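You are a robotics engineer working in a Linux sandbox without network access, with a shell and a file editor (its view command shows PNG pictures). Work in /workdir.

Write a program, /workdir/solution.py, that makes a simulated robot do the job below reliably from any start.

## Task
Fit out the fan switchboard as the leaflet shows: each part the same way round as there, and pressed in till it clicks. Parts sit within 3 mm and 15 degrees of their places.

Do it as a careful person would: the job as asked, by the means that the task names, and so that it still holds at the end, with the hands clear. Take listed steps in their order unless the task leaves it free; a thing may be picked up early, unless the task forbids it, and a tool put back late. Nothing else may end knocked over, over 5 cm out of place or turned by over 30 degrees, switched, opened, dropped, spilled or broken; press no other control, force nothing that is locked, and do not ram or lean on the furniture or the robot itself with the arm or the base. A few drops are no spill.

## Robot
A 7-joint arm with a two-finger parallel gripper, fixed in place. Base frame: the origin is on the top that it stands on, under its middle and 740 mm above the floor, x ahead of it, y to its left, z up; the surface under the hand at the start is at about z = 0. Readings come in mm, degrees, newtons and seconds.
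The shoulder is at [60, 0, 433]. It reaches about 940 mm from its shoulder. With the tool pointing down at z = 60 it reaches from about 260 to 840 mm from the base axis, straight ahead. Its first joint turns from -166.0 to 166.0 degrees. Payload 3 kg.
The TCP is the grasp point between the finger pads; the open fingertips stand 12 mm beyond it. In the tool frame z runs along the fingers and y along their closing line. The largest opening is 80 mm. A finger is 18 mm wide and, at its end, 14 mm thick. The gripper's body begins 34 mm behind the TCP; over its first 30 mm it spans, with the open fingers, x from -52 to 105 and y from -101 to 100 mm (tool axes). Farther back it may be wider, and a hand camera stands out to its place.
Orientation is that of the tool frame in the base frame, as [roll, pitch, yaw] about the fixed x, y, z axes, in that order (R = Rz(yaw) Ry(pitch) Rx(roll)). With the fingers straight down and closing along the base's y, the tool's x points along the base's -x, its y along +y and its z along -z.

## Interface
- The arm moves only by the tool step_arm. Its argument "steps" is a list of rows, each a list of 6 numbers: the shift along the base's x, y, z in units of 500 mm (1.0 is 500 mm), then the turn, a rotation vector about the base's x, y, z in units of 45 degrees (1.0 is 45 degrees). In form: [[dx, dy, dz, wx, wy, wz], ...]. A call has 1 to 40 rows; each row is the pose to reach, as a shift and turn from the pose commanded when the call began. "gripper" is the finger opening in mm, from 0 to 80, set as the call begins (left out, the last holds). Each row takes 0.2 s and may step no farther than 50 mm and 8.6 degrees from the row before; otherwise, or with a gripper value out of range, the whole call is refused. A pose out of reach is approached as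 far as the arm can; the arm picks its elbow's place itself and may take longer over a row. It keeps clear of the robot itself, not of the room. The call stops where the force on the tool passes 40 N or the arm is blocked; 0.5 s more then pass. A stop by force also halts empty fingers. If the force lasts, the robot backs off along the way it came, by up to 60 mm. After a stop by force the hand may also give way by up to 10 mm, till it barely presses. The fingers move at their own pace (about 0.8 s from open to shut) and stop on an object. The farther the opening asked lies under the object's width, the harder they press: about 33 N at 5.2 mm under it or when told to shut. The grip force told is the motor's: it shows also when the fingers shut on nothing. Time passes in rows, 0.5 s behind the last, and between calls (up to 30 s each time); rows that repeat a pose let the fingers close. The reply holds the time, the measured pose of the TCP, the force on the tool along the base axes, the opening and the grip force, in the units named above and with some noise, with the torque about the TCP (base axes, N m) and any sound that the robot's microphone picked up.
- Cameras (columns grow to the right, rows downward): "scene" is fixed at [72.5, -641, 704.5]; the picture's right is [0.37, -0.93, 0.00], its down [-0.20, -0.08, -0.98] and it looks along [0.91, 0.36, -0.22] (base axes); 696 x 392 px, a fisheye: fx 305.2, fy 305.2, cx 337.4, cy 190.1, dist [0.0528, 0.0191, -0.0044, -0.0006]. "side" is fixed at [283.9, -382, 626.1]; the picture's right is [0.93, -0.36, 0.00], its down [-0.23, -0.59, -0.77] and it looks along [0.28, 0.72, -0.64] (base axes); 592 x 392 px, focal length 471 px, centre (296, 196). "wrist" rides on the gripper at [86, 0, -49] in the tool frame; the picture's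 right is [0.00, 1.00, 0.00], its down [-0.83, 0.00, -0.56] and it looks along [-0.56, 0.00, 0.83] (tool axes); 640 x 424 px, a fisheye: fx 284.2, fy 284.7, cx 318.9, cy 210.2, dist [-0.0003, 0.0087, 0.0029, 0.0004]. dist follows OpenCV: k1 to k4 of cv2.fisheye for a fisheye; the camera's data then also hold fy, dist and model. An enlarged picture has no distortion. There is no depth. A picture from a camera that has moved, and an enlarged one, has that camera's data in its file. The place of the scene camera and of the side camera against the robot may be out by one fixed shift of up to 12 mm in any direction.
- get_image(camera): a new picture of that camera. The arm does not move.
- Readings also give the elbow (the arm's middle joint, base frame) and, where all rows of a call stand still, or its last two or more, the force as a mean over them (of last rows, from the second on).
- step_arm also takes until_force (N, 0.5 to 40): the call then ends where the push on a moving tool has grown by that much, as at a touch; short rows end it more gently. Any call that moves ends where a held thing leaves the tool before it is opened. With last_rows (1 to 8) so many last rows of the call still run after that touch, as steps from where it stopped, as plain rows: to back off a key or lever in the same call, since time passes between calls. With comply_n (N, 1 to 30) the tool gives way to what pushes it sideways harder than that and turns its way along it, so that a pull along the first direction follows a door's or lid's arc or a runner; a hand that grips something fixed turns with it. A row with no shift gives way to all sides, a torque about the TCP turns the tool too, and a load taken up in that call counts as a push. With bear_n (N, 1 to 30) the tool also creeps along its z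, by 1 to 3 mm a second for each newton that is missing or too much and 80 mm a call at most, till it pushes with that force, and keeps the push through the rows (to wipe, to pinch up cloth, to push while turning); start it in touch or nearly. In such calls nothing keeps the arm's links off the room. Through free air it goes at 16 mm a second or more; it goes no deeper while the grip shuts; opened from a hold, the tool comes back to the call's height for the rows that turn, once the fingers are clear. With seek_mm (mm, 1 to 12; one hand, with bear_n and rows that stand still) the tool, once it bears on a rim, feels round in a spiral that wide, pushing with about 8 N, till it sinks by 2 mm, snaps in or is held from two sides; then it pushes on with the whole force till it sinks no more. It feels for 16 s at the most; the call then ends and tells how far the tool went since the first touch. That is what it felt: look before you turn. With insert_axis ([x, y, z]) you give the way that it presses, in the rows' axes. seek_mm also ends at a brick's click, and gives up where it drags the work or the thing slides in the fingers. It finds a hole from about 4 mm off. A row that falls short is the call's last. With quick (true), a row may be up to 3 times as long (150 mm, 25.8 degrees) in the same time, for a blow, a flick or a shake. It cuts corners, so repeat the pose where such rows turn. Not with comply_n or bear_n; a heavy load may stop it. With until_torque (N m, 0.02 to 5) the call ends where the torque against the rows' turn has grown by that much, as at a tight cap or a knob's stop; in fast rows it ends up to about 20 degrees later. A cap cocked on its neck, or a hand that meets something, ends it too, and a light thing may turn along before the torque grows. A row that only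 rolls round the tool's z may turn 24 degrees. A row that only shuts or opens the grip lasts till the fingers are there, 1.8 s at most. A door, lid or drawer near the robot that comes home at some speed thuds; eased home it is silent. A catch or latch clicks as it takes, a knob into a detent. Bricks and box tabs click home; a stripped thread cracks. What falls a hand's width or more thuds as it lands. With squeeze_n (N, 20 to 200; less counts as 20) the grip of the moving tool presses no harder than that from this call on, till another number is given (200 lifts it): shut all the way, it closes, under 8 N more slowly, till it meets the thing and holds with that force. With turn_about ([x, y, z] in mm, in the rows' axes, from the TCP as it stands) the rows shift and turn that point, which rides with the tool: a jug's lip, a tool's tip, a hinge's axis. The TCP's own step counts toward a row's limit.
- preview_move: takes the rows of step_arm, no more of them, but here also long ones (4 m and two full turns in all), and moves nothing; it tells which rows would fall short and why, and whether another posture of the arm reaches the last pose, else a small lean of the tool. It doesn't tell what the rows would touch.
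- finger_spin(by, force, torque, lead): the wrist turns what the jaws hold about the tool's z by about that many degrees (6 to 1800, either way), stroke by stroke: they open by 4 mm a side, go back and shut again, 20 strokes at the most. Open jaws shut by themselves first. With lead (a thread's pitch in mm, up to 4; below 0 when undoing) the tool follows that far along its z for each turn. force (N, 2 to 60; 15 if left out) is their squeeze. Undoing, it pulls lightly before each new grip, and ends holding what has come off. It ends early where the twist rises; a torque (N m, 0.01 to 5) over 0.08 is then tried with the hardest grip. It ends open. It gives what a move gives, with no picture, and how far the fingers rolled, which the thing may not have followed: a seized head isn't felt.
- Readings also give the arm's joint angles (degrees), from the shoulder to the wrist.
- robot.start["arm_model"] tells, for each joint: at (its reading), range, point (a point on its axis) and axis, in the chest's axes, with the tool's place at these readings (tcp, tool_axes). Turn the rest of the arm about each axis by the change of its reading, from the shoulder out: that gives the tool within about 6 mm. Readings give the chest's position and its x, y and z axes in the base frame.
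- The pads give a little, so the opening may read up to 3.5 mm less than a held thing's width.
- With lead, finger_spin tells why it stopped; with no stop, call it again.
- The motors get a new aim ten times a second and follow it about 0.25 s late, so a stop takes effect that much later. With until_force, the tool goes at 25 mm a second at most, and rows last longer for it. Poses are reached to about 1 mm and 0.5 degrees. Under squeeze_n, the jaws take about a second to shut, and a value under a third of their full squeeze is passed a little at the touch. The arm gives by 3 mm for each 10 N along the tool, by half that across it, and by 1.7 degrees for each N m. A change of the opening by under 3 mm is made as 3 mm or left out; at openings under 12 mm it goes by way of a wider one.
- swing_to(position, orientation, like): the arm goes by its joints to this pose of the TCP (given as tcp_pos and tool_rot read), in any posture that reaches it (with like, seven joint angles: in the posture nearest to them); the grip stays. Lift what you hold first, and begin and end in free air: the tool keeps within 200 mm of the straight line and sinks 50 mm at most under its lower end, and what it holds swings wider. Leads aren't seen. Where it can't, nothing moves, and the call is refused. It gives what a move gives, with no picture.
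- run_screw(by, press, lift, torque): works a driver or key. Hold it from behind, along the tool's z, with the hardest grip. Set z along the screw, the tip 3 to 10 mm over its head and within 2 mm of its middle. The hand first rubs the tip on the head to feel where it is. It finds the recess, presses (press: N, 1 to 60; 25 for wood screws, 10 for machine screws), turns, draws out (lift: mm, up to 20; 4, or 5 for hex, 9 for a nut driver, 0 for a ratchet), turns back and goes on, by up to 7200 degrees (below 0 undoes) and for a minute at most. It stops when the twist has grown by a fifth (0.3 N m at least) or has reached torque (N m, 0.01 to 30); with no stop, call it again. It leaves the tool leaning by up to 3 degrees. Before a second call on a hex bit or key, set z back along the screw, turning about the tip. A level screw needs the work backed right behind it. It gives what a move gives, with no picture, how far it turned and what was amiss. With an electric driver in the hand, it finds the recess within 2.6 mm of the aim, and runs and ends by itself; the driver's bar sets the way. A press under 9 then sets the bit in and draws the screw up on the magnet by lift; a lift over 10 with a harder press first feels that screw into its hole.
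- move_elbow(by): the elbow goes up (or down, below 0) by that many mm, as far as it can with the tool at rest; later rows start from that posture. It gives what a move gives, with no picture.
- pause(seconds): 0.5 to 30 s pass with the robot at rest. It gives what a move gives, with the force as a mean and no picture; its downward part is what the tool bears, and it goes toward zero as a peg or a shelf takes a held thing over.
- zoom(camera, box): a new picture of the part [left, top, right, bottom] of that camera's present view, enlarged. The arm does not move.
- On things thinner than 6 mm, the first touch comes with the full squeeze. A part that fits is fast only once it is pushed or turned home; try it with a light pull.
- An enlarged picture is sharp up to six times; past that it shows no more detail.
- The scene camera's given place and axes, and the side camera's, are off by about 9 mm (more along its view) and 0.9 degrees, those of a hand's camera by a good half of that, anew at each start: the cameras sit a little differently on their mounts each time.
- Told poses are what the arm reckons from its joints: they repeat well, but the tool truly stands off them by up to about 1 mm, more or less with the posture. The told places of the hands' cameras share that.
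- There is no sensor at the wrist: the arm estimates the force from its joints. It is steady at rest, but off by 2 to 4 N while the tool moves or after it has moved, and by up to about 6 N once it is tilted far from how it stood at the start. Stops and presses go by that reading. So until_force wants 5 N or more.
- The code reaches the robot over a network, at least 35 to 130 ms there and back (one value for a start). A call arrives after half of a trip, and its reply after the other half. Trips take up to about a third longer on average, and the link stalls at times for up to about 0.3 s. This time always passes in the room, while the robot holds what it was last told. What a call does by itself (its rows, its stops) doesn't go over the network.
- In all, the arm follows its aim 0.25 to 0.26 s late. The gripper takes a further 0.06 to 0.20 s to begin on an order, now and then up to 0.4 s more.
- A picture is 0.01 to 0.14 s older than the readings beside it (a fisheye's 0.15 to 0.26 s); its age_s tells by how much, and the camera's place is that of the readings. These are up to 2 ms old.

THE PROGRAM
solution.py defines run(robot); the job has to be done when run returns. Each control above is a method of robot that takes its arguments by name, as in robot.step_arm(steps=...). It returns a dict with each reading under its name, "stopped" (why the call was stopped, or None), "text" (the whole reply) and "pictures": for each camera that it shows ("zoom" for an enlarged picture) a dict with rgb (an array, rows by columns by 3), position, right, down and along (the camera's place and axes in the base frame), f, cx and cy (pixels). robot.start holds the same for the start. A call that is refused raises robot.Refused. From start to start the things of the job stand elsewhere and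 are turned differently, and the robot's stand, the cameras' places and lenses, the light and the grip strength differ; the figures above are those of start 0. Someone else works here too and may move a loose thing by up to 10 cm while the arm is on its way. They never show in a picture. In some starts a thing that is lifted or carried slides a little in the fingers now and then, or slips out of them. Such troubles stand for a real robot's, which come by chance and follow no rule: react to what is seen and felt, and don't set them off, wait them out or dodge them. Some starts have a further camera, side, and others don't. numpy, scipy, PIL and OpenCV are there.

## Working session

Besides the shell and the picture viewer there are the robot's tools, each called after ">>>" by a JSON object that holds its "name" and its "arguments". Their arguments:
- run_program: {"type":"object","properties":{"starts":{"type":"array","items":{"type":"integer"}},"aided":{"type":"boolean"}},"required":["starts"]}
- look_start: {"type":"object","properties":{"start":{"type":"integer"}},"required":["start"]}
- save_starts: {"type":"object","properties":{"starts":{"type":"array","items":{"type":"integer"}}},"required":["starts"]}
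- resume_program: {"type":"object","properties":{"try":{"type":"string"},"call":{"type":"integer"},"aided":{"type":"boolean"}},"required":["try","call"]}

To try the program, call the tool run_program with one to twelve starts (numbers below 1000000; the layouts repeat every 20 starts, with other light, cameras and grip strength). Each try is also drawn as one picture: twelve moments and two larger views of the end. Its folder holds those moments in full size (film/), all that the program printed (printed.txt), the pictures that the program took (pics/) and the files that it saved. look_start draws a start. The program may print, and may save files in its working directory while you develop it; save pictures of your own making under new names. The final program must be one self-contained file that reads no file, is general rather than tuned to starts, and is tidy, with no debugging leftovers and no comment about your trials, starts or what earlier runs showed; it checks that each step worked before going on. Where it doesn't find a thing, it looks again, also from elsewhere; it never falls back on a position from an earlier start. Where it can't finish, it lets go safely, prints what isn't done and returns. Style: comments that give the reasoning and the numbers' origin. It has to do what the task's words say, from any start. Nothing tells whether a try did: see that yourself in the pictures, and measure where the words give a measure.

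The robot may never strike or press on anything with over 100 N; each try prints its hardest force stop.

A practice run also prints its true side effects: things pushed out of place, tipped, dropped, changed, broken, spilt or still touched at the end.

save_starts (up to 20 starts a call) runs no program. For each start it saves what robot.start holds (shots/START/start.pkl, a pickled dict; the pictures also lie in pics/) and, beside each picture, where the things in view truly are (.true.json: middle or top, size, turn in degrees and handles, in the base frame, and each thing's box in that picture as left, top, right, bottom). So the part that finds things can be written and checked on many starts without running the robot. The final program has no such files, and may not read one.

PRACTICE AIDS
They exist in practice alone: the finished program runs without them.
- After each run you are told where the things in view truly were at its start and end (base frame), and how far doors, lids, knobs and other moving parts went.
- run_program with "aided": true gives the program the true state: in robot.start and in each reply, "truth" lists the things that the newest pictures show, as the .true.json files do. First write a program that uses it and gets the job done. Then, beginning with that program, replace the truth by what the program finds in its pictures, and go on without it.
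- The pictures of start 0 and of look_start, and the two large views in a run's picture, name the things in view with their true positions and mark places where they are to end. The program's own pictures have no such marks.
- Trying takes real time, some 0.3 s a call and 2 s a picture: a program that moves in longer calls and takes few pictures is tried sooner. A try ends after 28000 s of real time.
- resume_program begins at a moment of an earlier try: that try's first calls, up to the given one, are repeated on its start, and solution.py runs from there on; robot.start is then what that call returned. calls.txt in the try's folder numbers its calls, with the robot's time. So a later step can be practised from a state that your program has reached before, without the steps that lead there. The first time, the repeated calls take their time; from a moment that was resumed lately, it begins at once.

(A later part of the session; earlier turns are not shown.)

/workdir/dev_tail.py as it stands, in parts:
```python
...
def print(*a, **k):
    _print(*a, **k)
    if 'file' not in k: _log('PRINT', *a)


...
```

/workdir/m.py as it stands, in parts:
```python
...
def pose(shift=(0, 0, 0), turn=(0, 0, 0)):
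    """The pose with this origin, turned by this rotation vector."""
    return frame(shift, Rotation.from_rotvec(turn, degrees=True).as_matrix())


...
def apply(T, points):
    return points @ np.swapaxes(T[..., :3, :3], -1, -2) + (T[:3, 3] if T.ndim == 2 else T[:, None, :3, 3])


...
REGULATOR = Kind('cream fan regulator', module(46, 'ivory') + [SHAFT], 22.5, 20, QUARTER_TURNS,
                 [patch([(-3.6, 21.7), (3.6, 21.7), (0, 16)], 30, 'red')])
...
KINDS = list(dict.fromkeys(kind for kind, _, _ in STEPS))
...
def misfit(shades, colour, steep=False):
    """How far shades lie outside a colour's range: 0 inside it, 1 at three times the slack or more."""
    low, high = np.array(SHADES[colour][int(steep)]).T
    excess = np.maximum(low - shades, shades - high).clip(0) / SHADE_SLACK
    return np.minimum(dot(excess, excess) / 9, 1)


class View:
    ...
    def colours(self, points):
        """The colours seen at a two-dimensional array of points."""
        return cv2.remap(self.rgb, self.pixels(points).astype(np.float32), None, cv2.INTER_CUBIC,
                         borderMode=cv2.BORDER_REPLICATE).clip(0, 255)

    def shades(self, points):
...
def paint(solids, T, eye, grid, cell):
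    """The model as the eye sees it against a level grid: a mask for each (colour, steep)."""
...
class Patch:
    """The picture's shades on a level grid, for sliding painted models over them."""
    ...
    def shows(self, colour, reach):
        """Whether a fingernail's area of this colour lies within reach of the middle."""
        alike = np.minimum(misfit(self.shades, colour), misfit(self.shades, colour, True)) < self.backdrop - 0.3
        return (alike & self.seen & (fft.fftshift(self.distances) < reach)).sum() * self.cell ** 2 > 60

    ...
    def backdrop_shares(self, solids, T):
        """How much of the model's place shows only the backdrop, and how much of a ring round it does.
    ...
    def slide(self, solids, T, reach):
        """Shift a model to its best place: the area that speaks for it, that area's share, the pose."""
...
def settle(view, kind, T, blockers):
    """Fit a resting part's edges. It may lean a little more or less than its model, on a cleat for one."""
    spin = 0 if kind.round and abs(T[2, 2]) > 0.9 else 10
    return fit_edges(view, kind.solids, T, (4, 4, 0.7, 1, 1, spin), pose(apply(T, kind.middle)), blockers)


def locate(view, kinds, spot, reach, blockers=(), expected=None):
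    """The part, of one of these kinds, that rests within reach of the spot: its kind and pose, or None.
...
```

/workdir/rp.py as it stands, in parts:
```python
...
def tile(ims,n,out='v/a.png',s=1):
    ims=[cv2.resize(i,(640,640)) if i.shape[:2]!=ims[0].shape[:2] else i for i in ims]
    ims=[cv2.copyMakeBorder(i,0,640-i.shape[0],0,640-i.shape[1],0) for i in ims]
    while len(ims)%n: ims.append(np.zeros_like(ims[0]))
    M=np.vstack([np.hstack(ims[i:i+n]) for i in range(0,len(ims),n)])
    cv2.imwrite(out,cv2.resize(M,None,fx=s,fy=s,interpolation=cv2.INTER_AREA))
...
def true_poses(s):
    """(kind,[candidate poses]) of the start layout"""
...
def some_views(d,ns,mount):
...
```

```bash
cd /workdir; cat src/s6_plan.py; python sm.py 032 | cut -c1-220
```

```text
# ---------------------------------------------------------------- planning a hold

PLAY, TIGHT_PLAY = 14, 8  # how much wider than the part the fingers open
TIP_CLEARANCE = 3         # of the fingertips over the table
FINGER_CORNERS = hand_solids(0)[0].corners * (1, 0, 1)


class Hold:
    """A way to take a piece: the tool's pose, the width between the pads, and how awkward it is."""

    def __init__(self, piece, tool, width, cost):
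        self.tool, self.width, self.cost = tool, width, cost
        self.opening = min(width + PLAY, FULL_OPENING)
        self.held = inverse(tool) @ piece.pose  # the part in the tool's frame
        # Taken across its corners, a part swivels till a flat side lies on each pad.
        self.swivelled = np.ptp(piece.corners @ heading(bearing(tool[:3, 1]) + np.arange(-45, 46, 3)).T, axis=0).min()


class Move:
    """Taking a piece with a hold and bringing it to `goal`: its seat, or a spot on the table."""

    def __init__(self, purpose, hold, goal, cost):
        self.purpose, self.hold, self.goal, self.cost = purpose, hold, goal, cost


def hold_on(piece, corners, closing, tilt, next_floor=None):
    """Close along this level direction, leaning by `tilt` about it, on the outermost of these points of the part.

    The hand is drawn back till its fingertips clear the lowest of them, and also `next_floor`: the
    plane (downward normal, height), in the part's frame, on which the part is to be put.
    """
    line = heading(closing)
    along = corners @ line
    middle = (corners[along > along.max() - 1.5].mean(0) + corners[along < along.min() + 1.5].mean(0)) / 2
    middle += line * ((along.max() + along.min()) / 2 - middle @ line)
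    tool = pose(middle, (closing - 90) * Z) @ STRAIGHT_DOWN @ pose(turn=tilt * Y) @ pose(-PAD_MIDDLE * Z)
    floors = [(Z, corners[:, 2].min())]
    if next_floor:
        up = piece.pose[:3, :3] @ -next_floor[0]
        floors.append((up, up @ piece.pose[:3, 3] + next_floor[1]))
    for up, level in floors:
        tool = pose(up * max(0, level + TIP_CLEARANCE - (apply(tool, FINGER_CORNERS) @ up).min())) @ tool
    return tool, np.ptp(along)


class Planner:
    """Chooses the next move for one piece among the things as they stand now."""

    def __init__(self, bench, piece, avoid=None):
        self.bench, self.piece = bench, piece
        self.rate = Space(bench, piece).rate
        self.spots = bench.free_spots(piece, avoid)

    def holds(self, piece, closings, tilts, next_floor=None, points=None):
        """The feasible holds, the best first. `closings` pairs each closing direction with a cost."""
        points = piece.corners if points is None else points
        holds = [Hold(piece, *hold_on(piece, points, closing, tilt, next_floor), cost + (tilt / 60) ** 2)
                 for closing, cost in closings for tilt in tilts]
        holds = [hold for hold in holds if hold.width + TIGHT_PLAY < FULL_OPENING]
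        if not holds:
            return []
        tools = np.array([hold.tool for hold in holds])
        roomy = self.rate(tools, [hold.opening for hold in holds])
        narrow = self.rate(tools, [hold.width + TIGHT_PLAY for hold in holds]) + 1.5
        for hold, with_play, without in zip(holds, roomy, narrow):
            if without < with_play:
                hold.opening = hold.width + TIGHT_PLAY
            hold.cost += min(with_play, without)
        return sorted((hold for hold in holds if np.isfinite(hold.cost)), key=lambda hold: hold.cost)

    def best_goals(self, purpose, hold, goals, costs):
        """Moves that bring the hold to each goal that the hand can get at, the best first."""
        tools = np.reshape(goals, (-1, 4, 4)) @ inverse(hold.held)
        costs = hold.cost + costs + self.rate(tools, hold.width + TIGHT_PLAY + 2) if goals else []
        return [Move(purpose, hold, goals[k], costs[k]) for k in np.argsort(costs) if np.isfinite(costs[k])]

    def table_goals(self, down, step=30):
        goals = [(self.piece.kind.resting(down, spot, bearing(spot - SHOULDER) + yaw), cost)
                 for spot, cost in self.spots for yaw in range(0, 360, step)]
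        return [goal for goal, _ in goals], np.array([cost for _, cost in goals])

    def fittings(self, piece, seat):
        """From above onto an upright part, and straight down into the seat."""
        if not piece.upright:
            return []
        kind, ahead = piece.kind, bearing(piece.pose[:3, 1])
        closings = ([(ahead + turn, 0) for turn in range(0, 360, 30)] if kind.round else
                    [(ahead, 0), (ahead + 180, 0), (ahead + 90, 2), (ahead - 90, 2)])
        goals = [seat @ pose(turn=turn * Z) for turn in ([0] if kind.marks else kind.turns[::10 if kind.round else 1])]
        # The camera sees the seat best, and the wrist is easiest, with little roll.
        return [move for hold in self.holds(piece, closings, [0], (-Z, kind.grip - TIP_CLEARANCE))
                for move in self.best_goals('fit', hold, goals, np.array(
                    [abs(polar(goal @ inverse(hold.held))[5]) / 300 for goal in goals]))[:1]]

    def turning_holds(self, piece):
        """Holds that can tip the part a quarter turn toward upright, each with the way it then rests.

        The hand leans one way to take the part and the other way to put it down. It can lean about
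        50 degrees with the camera on top and 35 with the camera below, just enough for that.
        """
        kind, axes = piece.kind, piece.pose[:3, :3]
        if piece.upright or piece.perched:
            return []
        down = -axes[2]
        # Let go with a lean, the part drops into its new position by itself: on its foot it
        # topples back only past 20 degrees, and on a side or an end only past 35.
        if down[2] < 0.5:
            rests, leans = [-Z], (0, 4, 8)
        elif kind.round:
            rests, leans = [heading(way) for way in (0, 90, 180, 270)], (0, 4, 8)
        else:
            rests, leans = [rest * (s, s, 1) for rest in kind.downs[1:3] for s in (1, -1)], (0, 7, 14, 21)
        found = []
        for rest in rests:
            hinge = bearing(axes @ np.cross(down, rest))
            tilts = [tilt for tilt in np.arange(-55, 56, 2.5) if abs(tilt) > norm(tipping(down, rest)) - 65]
            for hold in self.holds(piece, [(hinge, 0), (hinge + 180, 0)], tilts, (rest, -(kind.corners @ rest).max())):
                options = []
                for lean in leans:
                    released = pose(turn=lean * unit(tipping(rest, down)))[:3, :3] @ rest
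                    tool = kind.resting(released, np.zeros(3), 0) @ inverse(hold.held)
                    spare = min(apply(T, BODY_SKIN)[:, 2].min() for T in (tool, hold.tool))
                    if spare > 4.5 and apply(tool, FINGER_CORNERS)[:, 2].min() > 1:
                        tilt = norm(tipping(tool[:3, 2], -Z))
                        cost = 1.3 * lean / leans[-1] + (12 - spare).clip(0) / 5 + (tilt / 60) ** 2
                        options.append((cost, lean, released))
                if options:
                    cost, _, released = min(options)
                    hold.cost += cost
                    found.append((hold, released))
        return sorted(found, key=lambda entry: entry[0].cost)

    def turnings(self):
        return [move for hold, down in self.turning_holds(self.piece)[:8]
                for move in self.best_goals('turn', hold, *self.table_goals(down))[:6]]

    def shifting_holds(self):
        """Any hold will do, even a slanting one across the part's corners where the arm barely reaches."""
        piece = self.piece
        level = [(bearing(axis), cost) for axis, cost in zip(piece.pose[:3, :3].T, (0.3, 0, 1.2)) if abs(axis[2]) < 0.3]
        square = [(way + half, cost) for way, cost in level for half in HALF_TURNS]
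        if piece.kind.round and abs(piece.pose[2, 2]) > 0.9:
            square = [(way, 0) for way in range(0, 360, 20)]
        slanting = [(way + off, cost + 1.5 + abs(off) / 15) for way, cost in square[:4]
                    for off in (-45, -30, -20, -10, 10, 20, 30)]
        holds = self.holds(piece, square, range(-50, 51, 5))
        if not holds or holds[0].cost > 2.5:
            holds = sorted(holds + self.holds(piece, slanting, range(-45, 46, 3)), key=lambda hold: hold.cost)
        return holds

    def lifting_holds(self):
        """Holds on as much of a perched part as the fingers can get at, best where its sides face the pads."""
        piece, holds = self.piece, []
        ways = np.arange(0, 360, 7.5)
        local = abs(heading(ways) @ piece.pose[:3, :3])
        facing = np.maximum(norm(local[:, :2]), local[:, 2]) if piece.kind.round else (local * (1, 1, 0.97)).max(1)
        costs = np.degrees(np.arccos(facing.clip(0, 1))) / 12
        points = apply(piece.pose, skin(piece.kind.solids, 3))
        bottom, top = points[:, 2].min(), points[:, 2].max()
        for level in np.arange(bottom, top - 7, 3):
            closings = [(way, cost + 25 / (top - level)) for way, cost in zip(ways, costs) if cost < costs.min() + 2]
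            holds += self.holds(piece, closings, (-20, 0, 20), points=points[points[:, 2] >= level])
        for hold in holds:
            hold.swivelled = min(hold.width, np.ptp(piece.kind.solids[0].corners, axis=0).min())
        return sorted(holds, key=lambda hold: hold.cost)

    def shifts(self, seat=None):
        """Carry the part, lying as it does, to a spot where the next move is easy."""
        piece = self.piece
        holds = self.lifting_holds() if piece.perched else self.shifting_holds()
        goals, costs = self.table_goals(-piece.pose[2, :3])
        moves = sorted((move for hold in holds[:4] for move in self.best_goals('shift', hold, goals, costs)[:10]),
                       key=lambda move: move.cost)
        if seat is None:
            return moves
        outlook = {}
        for move in moves:
            if id(move.goal) not in outlook:
                there = Piece(piece.kind, piece.kind.settled(move.goal))
                following = self.fittings(there, seat) + [hold for hold, _ in self.turning_holds(there)]
                outlook[id(move.goal)] = min([option.cost for option in following] + [6])
            move.cost += 1.5 + 2 * piece.shifts + outlook[id(move.goal)]
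        return moves

    def moves(self, seat):
        """All moves that bring the piece nearer to its seat, the best first."""
        moves = self.fittings(self.piece, seat) + self.turnings()
        if min([move.cost for move in moves] + [np.inf]) > (2.5 if self.piece.upright else 5):
            moves += self.shifts(seat)
        return sorted(moves, key=lambda move: move.cost)


## runs/032_start106 26 moves 12 fitted 0 pv calls 688 cpu 77 ['mount [-3.5  5.1  3.3] [-0.  -0.  -0.3] 12 parts leaflet [ 694.3 -110.6    0. ] up1.00 y-42']
    SETBACK 383 in take the fingers did not close on the ivory fuse holder as planned
## runs/032_start115 27 moves 12 fitted 0 pv calls 702 cpu 87 ['mount [ 4.3 -0.9  6.3] [-0.1 -0.4  0.2] 12 parts leaflet [ 660.1 -161.3    0. ] up1.00 y-45']
## runs/032_start121 26 moves 12 fitted 6 pv calls 652 cpu 75 ['mount [ 4.4 -3.2 -8.7] [-0.1 -0.2  0.2] 12 parts leaflet [710.  -42.7   0. ] up1.00 y-45']
    call 152 t 271.8 {'until_force': 8} [454.6, 445.9, 42.1] F [1.6, 1.1, 0.4] w 7.0 stopped in row 5: the held thing left the tool; the commanded pose is now the measured one
    SETBACK 153 in put_down the white switch is not in the fingers as planned
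    line_up 390 in hand [ 0.4 -0.2 -3.8] [ 0.1 -0.3 0. ] [0.96, 0.96] home [-0.6 0.6 40.3] [0.1 0.2 0.3]
    line_up 547 in hand [-0.1 0.1 -2.5] [-0.2 -0.1 0.1] [0.91, 0.92] home [ 1.1 -0.6 42. ] [-0.4 -0. 0. ]
    call 567 t 1031.8 {} [394.2, 323.4, 62.9] F [-0.3, -0.9, -0.8] w 3.6 stopped in row 15: the held thing left the tool; the commanded pose is now the measured on
    SETBACK 567 in travel the arm stopped in row 15: the held thing left the tool
    line_up 643 in hand [ 0.4 -0.3 -3.4] [-0.7 -1.3 2.4] [0.98, 0.97] home [ 0.2 -0.1 31. ] [ 0.1 -1.7 2.6]
## runs/032_start144 26 moves 12 fitted 0 pv calls 697 cpu 81 ['mount [ 5.7  1.4 -7.3] [-0.   0.5 -0.3] 12 parts leaflet [ 570. -340.    0.] up1.00 y-2']
## runs/032_start197 23 moves 12 fitted 0 pv calls 636 cpu 73 ['mount [-2.3 -1.1 -3.8] [0.3 0.3 0.1] 12 parts leaflet [512.7 425.3   0. ] up1.00 y6']
    call 278 t 474.8 {'bear_n': 30, 'seek_mm': 3} [267.6, 434.1, 60.3] F [1.4, -0.1, -5.0] w 44.0 went: [-2.6, 0.1, -4.3]|heard: snap|stopped in row 10: it sank and bears again, or is held from
## runs/032_start9 25 moves 12 fitted 0 pv calls 654 cpu 84 ['mount [10.  -1.6 -4.7] [-0.1 -0.7  0.2] 11 parts leaflet [ 612.5 -144.9    0. ] up1.00 y-45']
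    line_up 541 in hand [ 0. -0.7 -4.4] [-0.3 -0.8 0.1] [0.9, 0.91] home [-0.2 1.2 39.8] [-0.3 0.7 0. ]
```

```bash
cd /workdir; grep -E "scan|survey" runs/032_start9/log.txt | cut -c1-230
```

```text
   scan 46 [250. 160.] + ['white socket [234. 182.  14.] up1.0', 'grey dimmer [260.  99.  11.] up0.1'] - []
   scan 46 [123. -24.] + [] - []
   scan 52 [ 300. -201.] + ['blue regulator knob [442. -98.   8.] up1.0', 'black dimmer knob [ 235. -125.    8.] up1.0'] - []
   scan 56 [462. -52.] + ['green fuse carrier [625.  96.   8.] up-0.0'] - []
   scan 62 [618. 103.] + ['white switch [709. 234.  11.] up0.1', 'red indicator [582. 328.  11.] up0.1', 'white switch [741.  89.  11.] up0.1'] - []
   scan 68 [780. 266.] + ['white switch [705. 370.  11.] up0.1'] - []
   scan 72 [589. 457.] + ['ivory fuse holder [585. 512.  11.] up0.1'] - []
   scan 76 [406. 315.] + ['white switch [448. 333.  11.] up0.1'] - []
survey 76 [448.2 117.2   0. ] up1.00 y-45 mount [10.  -1.6 -4.7] [-0.1 -0.7  0.2] 11 parts leaflet [ 612.5 -144.9    0. ] up1.00 y-45
   scan 448 [448. 117.] + ['cream fan regulator [312. 263.  13.] up1.0'] - []
```

```bash
cd /workdir; cat > e40.py <<'E'
from rp import *
mount=pose((10,-1.6,-4.7),(-0.1,-0.7,0.2))
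V=some_views('032_start9',[46,76,448],mount)
T=[c for k,c in true_poses(9) if k is REGULATOR][0][0]
ims=[]
for n,v in V.items():
    spot=apply(T,REGULATOR.middle)*(1,1,0)
    area=Patch(v,spot+12*Z,1.25)
    print(n,'table',v.table,'seen',area.seen.mean(),'shows',area.shows('ivory',30+REGULATOR.radius))
    for key,mk in paint(REGULATOR.solids,T,v.eye,area.grid,area.cell).items():
        mk=ndimage.binary_erosion(mk,iterations=1)
        if mk.sum()>50: print('  ',key,mk.sum(),np.median(area.shades[mk],0),np.median(v.colours(area.grid)[mk],0),np.mean(misfit(area.shades[mk],*key)).round(2))
    s=area.slide(REGULATOR.solids,T,8); print('  slide',s[0],s[1], settle(v,REGULATOR,s[2],[])[1], area.backdrop_shares(REGULATOR.solids,s[2]))
    r=locate(v,KINDS,spot,30)
    print(' locate',r and (r[0].name,r[1][:3,3]))
    ims.append(v.picture['rgb'][:,:,::-1].copy())
tile(ims,3,s=.66)
E
python e40.py
```

```text
46 table [ 4.99 -0.11 -0.12] seen 0.9739990234375 shows True
   ('dark', np.True_) 63 [-1.46  0.14 -0.16] [29.83 28.55 19.73] 0.96
   ('ivory', np.True_) 70 [-0.39  0.18 -0.22] [107.62  98.98  67.9 ] 0.36
   ('ivory', np.False_) 1331 [0.85 0.21 0.08] [250.73 242.56 225.32] 0.87
  slide -664.62634 -0.22517778710627315 0.9938271604938271 (np.float64(0.0403611258629846), np.float64(0.9137749737118822))
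 locate None
76 table [ 4.89 -0.14 -0.14] seen 1.0 shows True
   ('dark', np.True_) 82 [-1.41  0.11 -0.09] [27.72 27.88 20.82] 0.37
   ('ivory', np.True_) 79 [-0.3   0.22 -0.18] [110.54 100.61  72.16] 0.02
   ('ivory', np.False_) 1327 [0.55 0.18 0.02] [240.   229.07 204.78] 0.67
  slide 286.47385 0.09599123650196335 0.9878048780487805 (np.float64(0.023622047244094488), np.float64(0.9885654885654885))
 locate None
448 table [ 4.75 -0.14 -0.16] seen 0.940673828125 shows True
   ('dark', np.True_) 442 [-1.53  0.1  -0.06] [23.96 24.77 18.88] 0.22
   ('ivory', np.True_) 358 [-0.29  0.23 -0.17] [115.35 104.49  74.55] 0.03
   ('ivory', np.False_) 1262 [ 0.48  0.27 -0.09] [248.43 236.13 208.27] 0.28
  slide 2477.275 0.5938037200813436 0.9562841530054644 (np.float64(0.03520599250936329), np.float64(0.9380530973451328))
 locate ('cream fan regulator', array([312.14, 263.07,  -0.04]))
```

View /workdir/v/a.png

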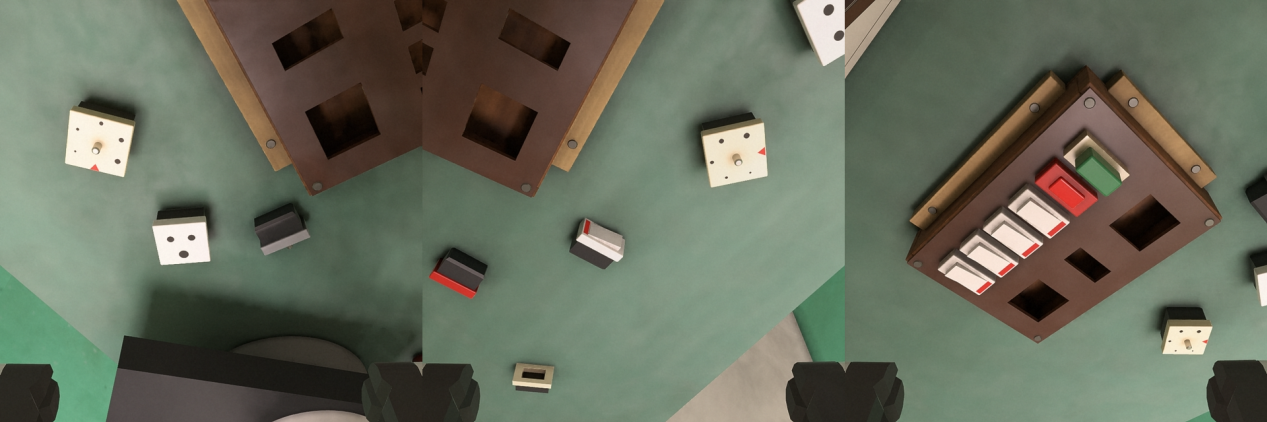

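>>> {"name": "run_program", "arguments": {"starts": [2000,2022,2043,2065,2087,2108,2130,2151,2172,2193,2214,2236]}}

```text
start 2000: the program ran to its end; ended at 1125 s after 647 calls; force stops 0; side effects: none; picture: runs/033_start2000/film.png
truly, at the start (base frame, mm): white switch module middle [760.0, 284.0, 11.0], turned 22.0 degrees; white switch module middle [659.0, 405.0, 11.0], turned 156.0 degrees; white switch module middle [649.0, 39.0, 11.0], turned -114.0 degrees; white switch module middle [732.0, 375.0, 11.0], turned -154.0 degrees; red indicator module middle [446.0, 306.0, 11.0], turned -159.0 degrees; ivory fuse holder middle [816.0, 334.0, 11.0], turned 32.0 degrees; cream fan regulator middle [413.0, -14.0, 20.0], turned -43.0 degrees; grey dimmer module middle [728.0, 116.0, 11.0], turned 25.0 degrees; white socket module middle [392.0, 219.0, 15.0], turned 48.0 degrees; green fuse carrier middle [564.0, 355.0, 8.0], turned 138.0 degrees; blue regulator knob middle [275.0, 173.0, 8.0], turned 148.0 degrees; black dimmer knob middle [391.0, 45.0, 8.0], turned 174.0 degrees
truly, at the end (base frame, mm): white switch module middle [589.0, 138.0, 42.0], turned -135.0 degrees; white switch module middle [610.0, 159.0, 42.0], turned -135.0 degrees; white switch module middle [632.0, 180.0, 42.0], turned -134.0 degrees; white switch module middle [568.0, 116.0, 42.0], turned -135.0 degrees; red indicator module middle [547.0, 95.0, 41.0], turned -135.0 degrees; ivory fuse holder middle [526.0, 74.0, 39.0], turned -134.0 degrees; cream fan regulator middle [572.0, 223.0, 44.0], turned -135.0 degrees; grey dimmer module middle [528.0, 178.0, 44.0], turned 46.0 degrees; white socket module middle [483.0, 133.0, 39.0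], turned -136.0 degrees; green fuse carrier middle [526.0, 74.0, 57.0], turned 46.0 degrees; blue regulator knob middle [572.0, 223.0, 63.0], turned -135.0 degrees; black dimmer knob middle [528.0, 178.0, 63.0], turned -171.0 degrees; fan switchboard middle [553.0, 153.0, 23.0], turned -135.0 degrees
Step 3: the arm stopped in row 3: the held thing left the tool.
All parts are fitted.
calls 647 cpu 82

start 2022: the program ran to its end; ended at 25 s after 23 calls; force stops 0; side effects: none; picture: runs/033_start2022/film.png
truly, at the start (base frame, mm): white switch module middle [723.0, 189.0, 11.0], turned -72.0 degrees; white switch module middle [802.0, 325.0, 11.0], turned -152.0 degrees; white switch module middle [510.0, 350.0, 11.0], turned 82.0 degrees; white switch module middle [398.0, 321.0, 11.0], turned -132.0 degrees; red indicator module middle [361.0, 241.0, 11.0], turned 121.0 degrees; ivory fuse holder middle [629.0, 339.0, 11.0], turned -68.0 degrees; cream fan regulator middle [286.0, 120.0, 20.0], turned -92.0 degrees; grey dimmer module middle [285.0, -79.0, 11.0], turned 64.0 degrees; white socket module middle [313.0, 30.0, 15.0], turned 144.0 degrees; green fuse carrier middle [455.0, 429.0, 8.0], turned 107.0 degrees; blue regulator knob middle [212.0, 75.0, 8.0], turned 36.0 degrees; black dimmer knob middle [421.0, -25.0, 8.0], turned 16.0 degrees
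truly, at the end (base frame, mm): white switch module middle [723.0, 189.0, 11.0], turned -72.0 degrees; white switch module middle [802.0, 325.0, 11.0], turned -152.0 degrees; white switch module middle [510.0, 350.0, 11.0], turned 82.0 degrees; white switch module middle [398.0, 321.0, 11.0], turned -132.0 degrees; red indicator module middle [361.0, 241.0, 11.0], turned 121.0 degrees; ivory fuse holder middle [629.0, 339.0, 11.0], turned -68.0 degrees; cream fan regulator middle [286.0, 120.0, 20.0], turned -92.0 degrees; grey dimmer module middle [285.0, -79.0, 11.0], turned 64.0 degrees; white socket module middle [313.0, 30.0, 15.0], turned 144.0 degrees; green fuse carrier middle [455.0, 429.0, 8.0], turned 107.0 degrees; blue regulator knob middle [212.0, 75.0, 8.0], turned 36.0 degrees; black dimmer knob middle [421.0, -25.0, 8.0], turned 16.0 degrees
Survey: the leaflet is nowhere to be seen.
Survey: the board is nowhere to be seen.
Survey: the board is nowhere to be seen.
Not fitted: white switch, white switch, white switch, white switch, red indicator, ivory fuse holder, green fuse carrier, cream fan regulator, grey dimmer, white socket, black dimmer knob, blue regulator knob.
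calls 23 cpu 8

start 2043: the program ran to its end; ended at 1197 s after 704 calls; force stops 0; side effects: none; picture: runs/033_start2043/film.png
truly, at the start (base frame, mm): white switch module middle [363.0, 641.0, 11.0], turned 94.0 degrees; white switch module middle [50.0, 580.0, 11.0], turned -164.0 degrees; white switch module middle [375.0, 695.0, 11.0], turned -87.0 degrees; white switch module middle [238.0, 728.0, 11.0], turned 144.0 degrees; red indicator module middle [487.0, 710.0, 11.0], turned 26.0 degrees; ivory fuse holder middle [271.0, 611.0, 11.0], turned 31.0 degrees; cream fan regulator middle [410.0, 310.0, 20.0], turned -18.0 degrees; grey dimmer module middle [137.0, 391.0, 11.0], turned -24.0 degrees; white socket module middle [327.0, 269.0, 15.0], turned -120.0 degrees; green fuse carrier middle [158.0, 794.0, 8.0], turned 34.0 degrees; blue regulator knob middle [153.0, 256.0, 8.0], turned 77.0 degrees; black dimmer knob middle [176.0, 90.0, 8.0], turned -70.0 degrees; fan switchboard middle [283.0, 450.0, 23.0], turned -90.0 degrees
truly, at the end (base frame, mm): white switch module middle [320.0, 494.0, 42.0], turned -90.0 degrees; white switch module middle [320.0, 524.0, 42.0], turned -90.0 degrees; white switch module middle [320.0, 434.0, 42.0], turned -90.0 degrees; white switch module middle [320.0, 464.0, 42.0], turned -90.0 degrees; red indicator module middle [319.0, 404.0, 41.0], turned 90.0 degrees; ivory fuse holder middle [319.0, 374.0, 39.0], turned 90.0 degrees; cream fan regulator middle [248.0, 512.0, 44.0], turned -90.0 degrees; grey dimmer module middle [247.0, 449.0, 44.0], turned -89.0 degrees; white socket module middle [248.0, 386.0, 39.0], turned -90.0 degrees; green fuse carrier middle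 [320.0, 374.0, 57.0], turned 91.0 degrees; blue regulator knob middle [248.0, 512.0, 63.0], turned -91.0 degrees; black dimmer knob middle [247.0, 449.0, 63.0], turned -71.0 degrees; fan switchboard middle [284.0, 449.0, 23.0], turned -90.0 degrees; leaflet middle [567.0, 396.0, 133.0], turned -94.0 degrees
All parts are fitted.
calls 704 cpu 92

start 2065: the program ran to its end; ended at 1454 s after 820 calls; force stops 0; side effects: none; picture: runs/033_start2065/film.png
truly, at the start (base frame, mm): white switch module middle [755.0, 381.0, 11.0], turned -102.0 degrees; white switch module middle [674.0, 145.0, 11.0], turned -154.0 degrees; white switch module middle [409.0, 346.0, 11.0], turned 93.0 degrees; white switch module middle [535.0, 5.0, 11.0], turned 123.0 degrees; red indicator module middle [490.0, 367.0, 11.0], turned 155.0 degrees; ivory fuse holder middle [627.0, 272.0, 11.0], turned 86.0 degrees; cream fan regulator middle [293.0, -41.0, 20.0], turned 53.0 degrees; grey dimmer module middle [234.0, 195.0, 11.0], turned 93.0 degrees; white socket module middle [185.0, 38.0, 15.0], turned -87.0 degrees; green fuse carrier middle [382.0, 263.0, 8.0], turned -35.0 degrees; blue regulator knob middle [281.0, 88.0, 8.0], turned 5.0 degrees; black dimmer knob middle [219.0, -86.0, 8.0], turned 83.0 degrees
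truly, at the end (base frame, mm): white switch module middle [497.0, 117.0, 42.0], turned -135.0 degrees; white switch module middle [518.0, 139.0, 42.0], turned -135.0 degrees; white switch module middle [560.0, 181.0, 42.0], turned -135.0 degrees; white switch module middle [539.0, 160.0, 42.0], turned -134.0 degrees; red indicator module middle [476.0, 96.0, 41.0], turned 46.0 degrees; ivory fuse holder middle [455.0, 75.0, 39.0], turned -134.0 degrees; cream fan regulator middle [501.0, 223.0, 44.0], turned -135.0 degrees; grey dimmer module middle [457.0, 179.0, 44.0], turned 46.0 degrees; white socket module middle [412.0, 134.0, 39.0], turned -135.0 degrees; green fuse carrier middle [455.0, 75.0, 57.0], turned -135.0 degrees; blue regulator knob middle [501.0, 223.0, 63.0], turned -134.0 degrees; black dimmer knob middle [457.0, 179.0, 63.0], turned 40.0 degrees; fan switchboard middle [482.0, 153.0, 23.0], turned -135.0 degrees; leaflet middle [694.0, -58.0, 133.0], turned -135.0 degrees
Step 1: the arm stopped in row 8: the held thing left the tool.
Step 3: the arm stopped in row 7: the held thing left the tool.
Step 8: the cream fan regulator is not where it was.
Step 8: the arm stopped in row 4: the held thing left the tool.
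Step 9: the arm stopped in row 4: the held thing left the tool.
All parts are fitted.
calls 820 cpu 128

start 2087: the program ran to its end; ended at 2555 s after 1643 calls; force stops 0; side effects: sb switch on the floor; picture: runs/033_start2087/film.png
truly, at the start (base frame, mm): white switch module middle [717.0, 198.0, 11.0], turned -178.0 degrees; white switch module middle [353.0, 388.0, 11.0], turned -166.0 degrees; white switch module middle [822.0, 365.0, 11.0], turned -78.0 degrees; white switch module middle [516.0, 382.0, 11.0], turned 43.0 degrees; red indicator module middle [338.0, 266.0, 11.0], turned -104.0 degrees; ivory fuse holder middle [688.0, 357.0, 11.0], turned 78.0 degrees; cream fan regulator middle [505.0, -9.0, 20.0], turned 107.0 degrees; grey dimmer module middle [293.0, -19.0, 11.0], turned 141.0 degrees; white socket module middle [412.0, 43.0, 15.0], turned 125.0 degrees; green fuse carrier middle [492.0, 455.0, 8.0], turned 151.0 degrees; blue regulator knob middle [284.0, 145.0, 8.0], turned 87.0 degrees; black dimmer knob middle [211.0, 189.0, 8.0], turned 94.0 degrees
truly, at the end (base frame, mm): white switch module middle [520.0, 421.0, 15.0], turned 49.0 degrees; white switch module middle [-231.0, 807.0, -729.0], turned 84.0 degrees; white switch module middle [822.0, 365.0, 11.0], turned -78.0 degrees; white switch module middle [598.0, 216.0, 42.0], turned -135.0 degrees; red indicator module middle [513.0, 131.0, 41.0], turned -135.0 degrees; ivory fuse holder middle [492.0, 110.0, 39.0], turned 45.0 degrees; cream fan regulator middle [538.0, 259.0, 44.0], turned -135.0 degrees; grey dimmer module middle [494.0, 214.0, 44.0], turned -134.0 degrees; white socket module middle [449.0, 170.0, 39.0],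 turned -135.0 degrees; green fuse carrier middle [492.0, 110.0, 57.0], turned 45.0 degrees; blue regulator knob middle [538.0, 259.0, 63.0], turned -134.0 degrees; black dimmer knob middle [494.0, 214.0, 63.0], turned 47.0 degrees; leaflet middle [736.0, -17.0, 133.0], turned -136.0 degrees; fan switchboard middle [519.0, 189.0, 23.0], turned -135.0 degrees; red scrap tray middle [168.0, -119.0, 12.0], turned -135.0 degrees
Step 1: the arm stopped in row 10: the held thing left the tool.
Step 1: the white switch is not where it was.
Step 1: the white switch is not where it was.
Step 2: the white switch is not where it was.
Step 2: the arm stopped in row 18: the held thing left the tool.
Step 2: the white switch cannot be got at.
Step 2: the white switch cannot be got at.
Step 2: the white switch cannot be got at.
Step 2: the white switch cannot be got at.
Step 2: the white switch cannot be got at.
Step 2: the white switch cannot be got at.
Step 2: the white switch cannot be got at.
Step 3: the white switch cannot be got at.
Step 3: the white switch cannot be got at.
Step 3: the white switch cannot be got at.
Step 3: the white switch cannot be got at.
Step 3: the white switch cannot be got at.
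Step 3: the white switch cannot be got at.
Step 3: the white switch cannot be got at.
Step 3: the white switch cannot be got at.
Step 4: the white switch cannot be got at.
Step 4: the white switch cannot be got at.
Step 4: the white switch cannot be got at.
Step 4: the white switch cannot be got at.
Step 4: the white switch cannot be got at.
Step 4: the white switch cannot be got at.
Step 4: the white switch cannot be got at.
Step 4: the white switch cannot be got at.
Step 2: the white switch cannot be got at.
Step 2: the white switch cannot be got at.
Step 2: the white switch cannot be got at.
Step 2: the white switch cannot be got at.
Step 2: the white switch cannot be got at.
Step 2: the white switch cannot be got at.
Step 2: the white switch cannot be got at.
Step 2: the white switch cannot be got at.
Step 3: the white switch cannot be got at.
Step 3: the white switch cannot be got at.
Step 3: the white switch cannot be got at.
Step 3: the white switch cannot be got at.
Step 3: the white switch cannot be got at.
Step 3: the white switch cannot be got at.
Step 3: the white switch cannot be got at.
Step 3: the white switch cannot be got at.
Step 4: the white switch cannot be got at.
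Step 4: the white switch cannot be got at.
Step 4: the white switch cannot be got at.
Step 4: the white switch cannot be got at.
Step 4: the white switch cannot be got at.
Step 4: the white switch cannot be got at.
Step 4: the white switch cannot be got at.
Step 4: the white switch cannot be got at.
Not fitted: white switch, white switch, white switch.
calls 1643 cpu 350

start 2108: the program ran to its end; ended at 1318 s after 783 calls; force stops 0; side effects: none; picture: runs/033_start2108/film.png
truly, at the start (base frame, mm): white switch module middle [660.0, -230.0, 11.0], turned 5.0 degrees; white switch module middle [426.0, -155.0, 11.0], turned 57.0 degrees; white switch module middle [244.0, -171.0, 11.0], turned -108.0 degrees; white switch module middle [502.0, -439.0, 11.0], turned -55.0 degrees; red indicator module middle [692.0, -386.0, 11.0], turned 76.0 degrees; ivory fuse holder middle [534.0, -359.0, 11.0], turned 34.0 degrees; cream fan regulator middle [8.0, -225.0, 20.0], turned 8.0 degrees; grey dimmer module middle [393.0, -432.0, 11.0], turned 33.0 degrees; white socket module middle [137.0, -366.0, 15.0], turned 154.0 degrees; green fuse carrier middle [646.0, -295.0, 8.0], turned -78.0 degrees; blue regulator knob middle [34.0, -428.0, 8.0], turned -19.0 degrees; black dimmer knob middle [62.0, -265.0, 8.0], turned 104.0 degrees
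truly, at the end (base frame, mm): white switch module middle [335.0, -320.0, 42.0], turned -180.0 degrees; white switch module middle [395.0, -319.0, 42.0], turned -179.0 degrees; white switch module middle [425.0, -319.0, 42.0], turned -179.0 degrees; white switch module middle [365.0, -319.0, 42.0], turned -180.0 degrees; red indicator module middle [305.0, -319.0, 41.0], turned 0.0 degrees; ivory fuse holder middle [275.0, -320.0, 39.0], turned 0.0 degrees; cream fan regulator middle [413.0, -247.0, 44.0], turned -179.0 degrees; grey dimmer module middle [350.0, -248.0, 44.0], turned -180.0 degrees; white socket module middle [287.0, -248.0, 39.0], turned -179.0 degrees; green fuse carrier middle [275.0, -320.0, 57.0], turned 0.0 degrees; blue regulator knob middle [413.0, -247.0, 63.0], turned -178.0 degrees; black dimmer knob middle [350.0, -248.0, 63.0], turned 134.0 degrees; fan switchboard middle [350.0, -283.0, 23.0], turned -180.0 degrees; leaflet middle [350.0, -582.0, 133.0], turned 180.0 degrees
Step 9: the arm stopped in row 5: the held thing left the tool.
Step 9: the arm stopped in row 11: the held thing left the tool.
All parts are fitted.
calls 783 cpu 132

start 2130: the program ran to its end; ended at 1153 s after 647 calls; force stops 0; side effects: none; picture: runs/033_start2130/film.png
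truly, at the start (base frame, mm): white switch module middle [577.0, 179.0, 11.0], turned 21.0 degrees; white switch module middle [318.0, 87.0, 11.0], turned 106.0 degrees; white switch module middle [597.0, 384.0, 11.0], turned 103.0 degrees; white switch module middle [786.0, 317.0, 11.0], turned 170.0 degrees; red indicator module middle [408.0, 241.0, 11.0], turned 79.0 degrees; ivory fuse holder middle [342.0, 281.0, 11.0], turned 154.0 degrees; cream fan regulator middle [255.0, 133.0, 20.0], turned -123.0 degrees; grey dimmer module middle [310.0, -96.0, 11.0], turned -146.0 degrees; white socket module middle [549.0, -61.0, 15.0], turned -62.0 degrees; green fuse carrier middle [634.0, 81.0, 8.0], turned 159.0 degrees; blue regulator knob middle [261.0, -281.0, 8.0], turned 34.0 degrees; black dimmer knob middle [342.0, -179.0, 8.0], turned -3.0 degrees; fan switchboard middle [448.0, 47.0, 23.0], turned -135.0 degrees
truly, at the end (base frame, mm): white switch module middle [504.0, 54.0, 42.0], turned -135.0 degrees; white switch module middle [525.0, 75.0, 42.0], turned -135.0 degrees; white switch module middle [482.0, 33.0, 42.0], turned -136.0 degrees; white switch module middle [461.0, 11.0, 42.0], turned -135.0 degrees; red indicator module middle [440.0, -10.0, 41.0], turned 45.0 degrees; ivory fuse holder middle [419.0, -31.0, 39.0], turned 45.0 degrees; cream fan regulator middle [465.0, 117.0, 44.0], turned -135.0 degrees; grey dimmer module middle [421.0, 73.0, 44.0], turned -135.0 degrees; white socket module middle [376.0, 28.0, 39.0], turned -135.0 degrees; green fuse carrier middle [419.0, -31.0, 57.0], turned 46.0 degrees; blue regulator knob middle [465.0, 117.0, 63.0], turned -136.0 degrees; black dimmer knob middle [421.0, 73.0, 63.0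], turned -19.0 degrees; fan switchboard middle [446.0, 47.0, 23.0], turned -135.0 degrees; leaflet middle [650.0, -168.0, 133.0], turned -135.0 degrees
Step 6: the fingers met something on the way down.
All parts are fitted.
calls 647 cpu 88

start 2151: the program ran to its end; ended at 1228 s after 665 calls; force stops 0; side effects: none; picture: runs/033_start2151/film.png
truly, at the start (base frame, mm): white switch module middle [619.0, 353.0, 11.0], turned -139.0 degrees; white switch module middle [370.0, 268.0, 11.0], turned 65.0 degrees; white switch module middle [759.0, 445.0, 11.0], turned -107.0 degrees; white switch module middle [430.0, 415.0, 11.0], turned 36.0 degrees; red indicator module middle [663.0, 238.0, 11.0], turned -139.0 degrees; ivory fuse holder middle [659.0, 449.0, 11.0], turned -114.0 degrees; cream fan regulator middle [394.0, -70.0, 20.0], turned -137.0 degrees; grey dimmer module middle [530.0, 30.0, 12.0], turned 121.0 degrees; white socket module middle [269.0, -156.0, 15.0], turned -169.0 degrees; green fuse carrier middle [741.0, 322.0, 8.0], turned -95.0 degrees; blue regulator knob middle [212.0, -16.0, 8.0], turned -118.0 degrees; black dimmer knob middle [401.0, 10.0, 8.0], turned -24.0 degrees; leaflet middle [610.0, -104.0, 133.0], turned -136.0 degrees
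truly, at the end (base frame, mm): white switch module middle [519.0, 137.0, 42.0], turned -135.0 degrees; white switch module middle [561.0, 180.0, 42.0], turned -135.0 degrees; white switch module middle [498.0, 116.0, 42.0], turned -135.0 degrees; white switch module middle [540.0, 159.0, 42.0], turned -134.0 degrees; red indicator module middle [476.0, 95.0, 41.0], turned 45.0 degrees; ivory fuse holder middle [455.0, 74.0, 39.0], turned -135.0 degrees; cream fan regulator middle [502.0, 222.0, 44.0], turned -135.0 degrees; grey dimmer module middle [457.0, 178.0, 44.0], turned 45.0 degrees; white socket module middle [413.0, 133.0, 39.0], turned -135.0 degrees; green fuse carrier middle [455.0, 74.0, 57.0], turned 45.0 degrees; blue regulator knob middle [502.0, 222.0, 63.0], turned -134.0 degrees; black dimmer knob middle [457.0, 178.0, 63.0], turned -69.0 degrees; fan switchboard middle [483.0, 152.0, 23.0], turned -135.0 degrees; leaflet middle [610.0, -104.0, 133.0], turned -136.0 degrees
Step 1: the white switch is not where it was.
All parts are fitted.
calls 665 cpu 95

start 2172: the program ran to its end; ended at 1294 s after 742 calls; force stops 0; side effects: none; picture: runs/033_start2172/film.png
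truly, at the start (base frame, mm): white switch module middle [790.0, -257.0, 11.0], turned 145.0 degrees; white switch module middle [497.0, -75.0, 11.0], turned 100.0 degrees; white switch module middle [279.0, -368.0, 11.0], turned -138.0 degrees; white switch module middle [666.0, -134.0, 11.0], turned -178.0 degrees; red indicator module middle [659.0, -42.0, 11.0], turned 31.0 degrees; ivory fuse holder middle [684.0, -260.0, 11.0], turned -158.0 degrees; cream fan regulator middle [124.0, -408.0, 20.0], turned -146.0 degrees; grey dimmer module middle [129.0, -255.0, 11.0], turned -73.0 degrees; white socket module middle [238.0, -275.0, 15.0], turned 157.0 degrees; green fuse carrier middle [502.0, -379.0, 8.0], turned -99.0 degrees; blue regulator knob middle [394.0, -374.0, 8.0], turned -130.0 degrees; black dimmer knob middle [353.0, -80.0, 8.0], turned -8.0 degrees; leaflet middle [426.0, -522.0, 133.0], turned -178.0 degrees; fan switchboard middle [450.0, -233.0, 23.0], turned 180.0 degrees
truly, at the end (base frame, mm): white switch module middle [435.0, -268.0, 42.0], turned 180.0 degrees; white switch module middle [525.0, -269.0, 42.0], turned 180.0 degrees; white switch module middle [495.0, -268.0, 42.0], turned -180.0 degrees; white switch module middle [465.0, -268.0, 42.0], turned -179.0 degrees; red indicator module middle [405.0, -268.0, 41.0], turned 0.0 degrees; ivory fuse holder middle [375.0, -268.0, 39.0], turned 0.0 degrees; cream fan regulator middle [513.0, -196.0, 44.0], turned 180.0 degrees; grey dimmer module middle [450.0, -196.0, 44.0], turned 1.0 degrees; white socket module middle [387.0, -196.0, 39.0], turned -180.0 degrees; green fuse carrier middle [375.0, -268.0, 57.0], turned 180.0 degrees; blue regulator knob middle [513.0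, -196.0, 63.0], turned -178.0 degrees; black dimmer knob middle [450.0, -196.0, 63.0], turned 177.0 degrees; fan switchboard middle [450.0, -232.0, 23.0], turned 180.0 degrees; leaflet middle [426.0, -522.0, 133.0], turned -178.0 degrees
Step 1: the arm stopped in row 4: the held thing left the tool.
Step 5: the arm stopped in row 4: the held thing left the tool.
Step 5: the arm stopped in row 7: the held thing left the tool.
All parts are fitted.
calls 742 cpu 94

start 2193: the program ran to its end; ended at 1289 s after 737 calls; force stops 0; side effects: none; picture: runs/033_start2193/film.png
truly, at the start (base frame, mm): white switch module middle [376.0, 313.0, 11.0], turned -173.0 degrees; white switch module middle [776.0, 221.0, 11.0], turned -175.0 degrees; white switch module middle [604.0, -1.0, 11.0], turned -157.0 degrees; white switch module middle [583.0, 268.0, 11.0], turned -40.0 degrees; red indicator module middle [713.0, 136.0, 11.0], turned 24.0 degrees; ivory fuse holder middle [844.0, 107.0, 11.0], turned -49.0 degrees; cream fan regulator middle [542.0, -82.0, 20.0], turned -146.0 degrees; grey dimmer module middle [380.0, -128.0, 11.0], turned 111.0 degrees; white socket module middle [669.0, 56.0, 15.0], turned -72.0 degrees; green fuse carrier middle [479.0, 262.0, 8.0], turned 93.0 degrees; blue regulator knob middle [223.0, -38.0, 8.0], turned 59.0 degrees; black dimmer knob middle [442.0, -149.0, 8.0], turned 139.0 degrees; fan switchboard middle [483.0, 83.0, 23.0], turned -135.0 degrees; leaflet middle [694.0, -129.0, 133.0], turned -135.0 degrees
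truly, at the end (base frame, mm): white switch module middle [561.0, 109.0, 42.0], turned -134.0 degrees; white switch module middle [498.0, 45.0, 42.0], turned -135.0 degrees; white switch module middle [540.0, 88.0, 42.0], turned -134.0 degrees; white switch module middle [519.0, 67.0, 42.0], turned -135.0 degrees; red indicator module middle [477.0, 24.0, 41.0], turned -134.0 degrees; ivory fuse holder middle [456.0, 3.0, 39.0], turned -135.0 degrees; cream fan regulator middle [502.0, 152.0, 44.0], turned -134.0 degrees; grey dimmer module middle [457.0, 107.0, 44.0], turned 46.0 degrees; white socket module middle [413.0, 62.0, 39.0], turned -135.0 degrees; green fuse carrier middle [456.0, 3.0, 57.0], turned -134.0 degrees; blue regulator knob middle [502.0, 152.0, 63.0], turned -135.0 degrees; black dimmer knob middle [457.0, 107.0, 63.0], turned 153.0 degrees; fan switchboard middle [483.0, 82.0, 23.0], turned -135.0 degrees; leaflet middle [694.0, -129.0, 133.0], turned -135.0 degrees
Step 7: the green fuse carrier has turned in the fingers.
Step 9: the fingers did not close on the grey dimmer as planned.
All parts are fitted.
calls 737 cpu 94

start 2214: the program ran to its end; ended at 1022 s after 588 calls; force stops 0; side effects: none; picture: runs/033_start2214/film.png
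truly, at the start (base frame, mm): white switch module middle [712.0, 280.0, 11.0], turned -66.0 degrees; white switch module middle [663.0, 124.0, 11.0], turned -96.0 degrees; white switch module middle [715.0, 182.0, 11.0], turned -10.0 degrees; white switch module middle [500.0, 237.0, 11.0], turned -26.0 degrees; red indicator module middle [617.0, 194.0, 11.0], turned -159.0 degrees; ivory fuse holder middle [564.0, 273.0, 11.0], turned 21.0 degrees; cream fan regulator middle [261.0, -32.0, 20.0], turned 159.0 degrees; grey dimmer module middle [363.0, 224.0, 11.0], turned 60.0 degrees; white socket module middle [527.0, -82.0, 15.0], turned 180.0 degrees; green fuse carrier middle [440.0, 204.0, 8.0], turned -94.0 degrees; blue regulator knob middle [441.0, -183.0, 8.0], turned 43.0 degrees; black dimmer knob middle [288.0, 135.0, 8.0], turned -177.0 degrees; fan switchboard middle [448.0, 47.0, 23.0], turned -135.0 degrees
truly, at the end (base frame, mm): white switch module middle [462.0, 11.0, 42.0], turned -135.0 degrees; white switch module middle [504.0, 54.0, 42.0], turned -135.0 degrees; white switch module middle [483.0, 33.0, 42.0], turned -134.0 degrees; white switch module middle [525.0, 75.0, 42.0], turned -134.0 degrees; red indicator module middle [441.0, -10.0, 41.0], turned 45.0 degrees; ivory fuse holder middle [420.0, -31.0, 39.0], turned 46.0 degrees; cream fan regulator middle [466.0, 117.0, 44.0], turned -134.0 degrees; grey dimmer module middle [421.0, 72.0, 44.0], turned -135.0 degrees; white socket module middle [377.0, 28.0, 39.0], turned -135.0 degrees; green fuse carrier middle [420.0, -31.0, 57.0], turned 46.0 degrees; blue regulator knob middle [466.0, 117.0, 63.0], turned -135.0 degrees; black dimmer knob middle [421.0, 73.0, 63.0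], turned -13.0 degrees; fan switchboard middle [447.0, 47.0, 23.0], turned -135.0 degrees; leaflet middle [646.0, -168.0, 133.0], turned -135.0 degrees
All parts are fitted.
calls 588 cpu 76

start 2236: the program ran to its end; ended at 1149 s after 669 calls; force stops 0; side effects: none; picture: runs/033_start2236/film.png
truly, at the start (base frame, mm): white switch module middle [520.0, 374.0, 11.0], turned 11.0 degrees; white switch module middle [271.0, 214.0, 11.0], turned -117.0 degrees; white switch module middle [411.0, -64.0, 11.0], turned -85.0 degrees; white switch module middle [719.0, 319.0, 11.0], turned 138.0 degrees; red indicator module middle [781.0, 155.0, 11.0], turned 136.0 degrees; ivory fuse holder middle [606.0, 360.0, 11.0], turned 75.0 degrees; cream fan regulator middle [290.0, 5.0, 20.0], turned -88.0 degrees; grey dimmer module middle [301.0, -177.0, 11.0], turned 74.0 degrees; white socket module middle [231.0, 59.0, 15.0], turned -14.0 degrees; green fuse carrier middle [630.0, 86.0, 8.0], turned 107.0 degrees; blue regulator knob middle [257.0, -84.0, 8.0], turned -67.0 degrees; black dimmer knob middle [318.0, 175.0, 8.0], turned 7.0 degrees; fan switchboard middle [448.0, 118.0, 23.0], turned -135.0 degrees; leaflet middle [644.0, -93.0, 133.0], turned -136.0 degrees
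truly, at the end (base frame, mm): white switch module middle [484.0, 102.0, 42.0], turned -134.0 degrees; white switch module middle [526.0, 144.0, 42.0], turned -135.0 degrees; white switch module middle [505.0, 123.0, 42.0], turned -135.0 degrees; white switch module middle [462.0, 81.0, 42.0], turned -135.0 degrees; red indicator module middle [441.0, 59.0, 41.0], turned -135.0 degrees; ivory fuse holder middle [420.0, 38.0, 39.0], turned 45.0 degrees; cream fan regulator middle [467.0, 187.0, 44.0], turned -135.0 degrees; grey dimmer module middle [422.0, 142.0, 44.0], turned -135.0 degrees; white socket module middle [378.0, 98.0, 39.0], turned -136.0 degrees; green fuse carrier middle [420.0, 38.0, 57.0], turned 46.0 degrees; blue regulator knob middle [467.0, 187.0, 63.0], turned -135.0 degrees; black dimmer knob middle [422.0, 142.0, 63.0], turned -130.0 degrees; fan switchboard middle [448.0, 117.0, 23.0], turned -135.0 degrees; leaflet middle [644.0, -93.0, 133.0], turned -136.0 degrees
Step 7: the fingers did not close on the green fuse carrier as planned.
All parts are fitted.
calls 669 cpu 85
```

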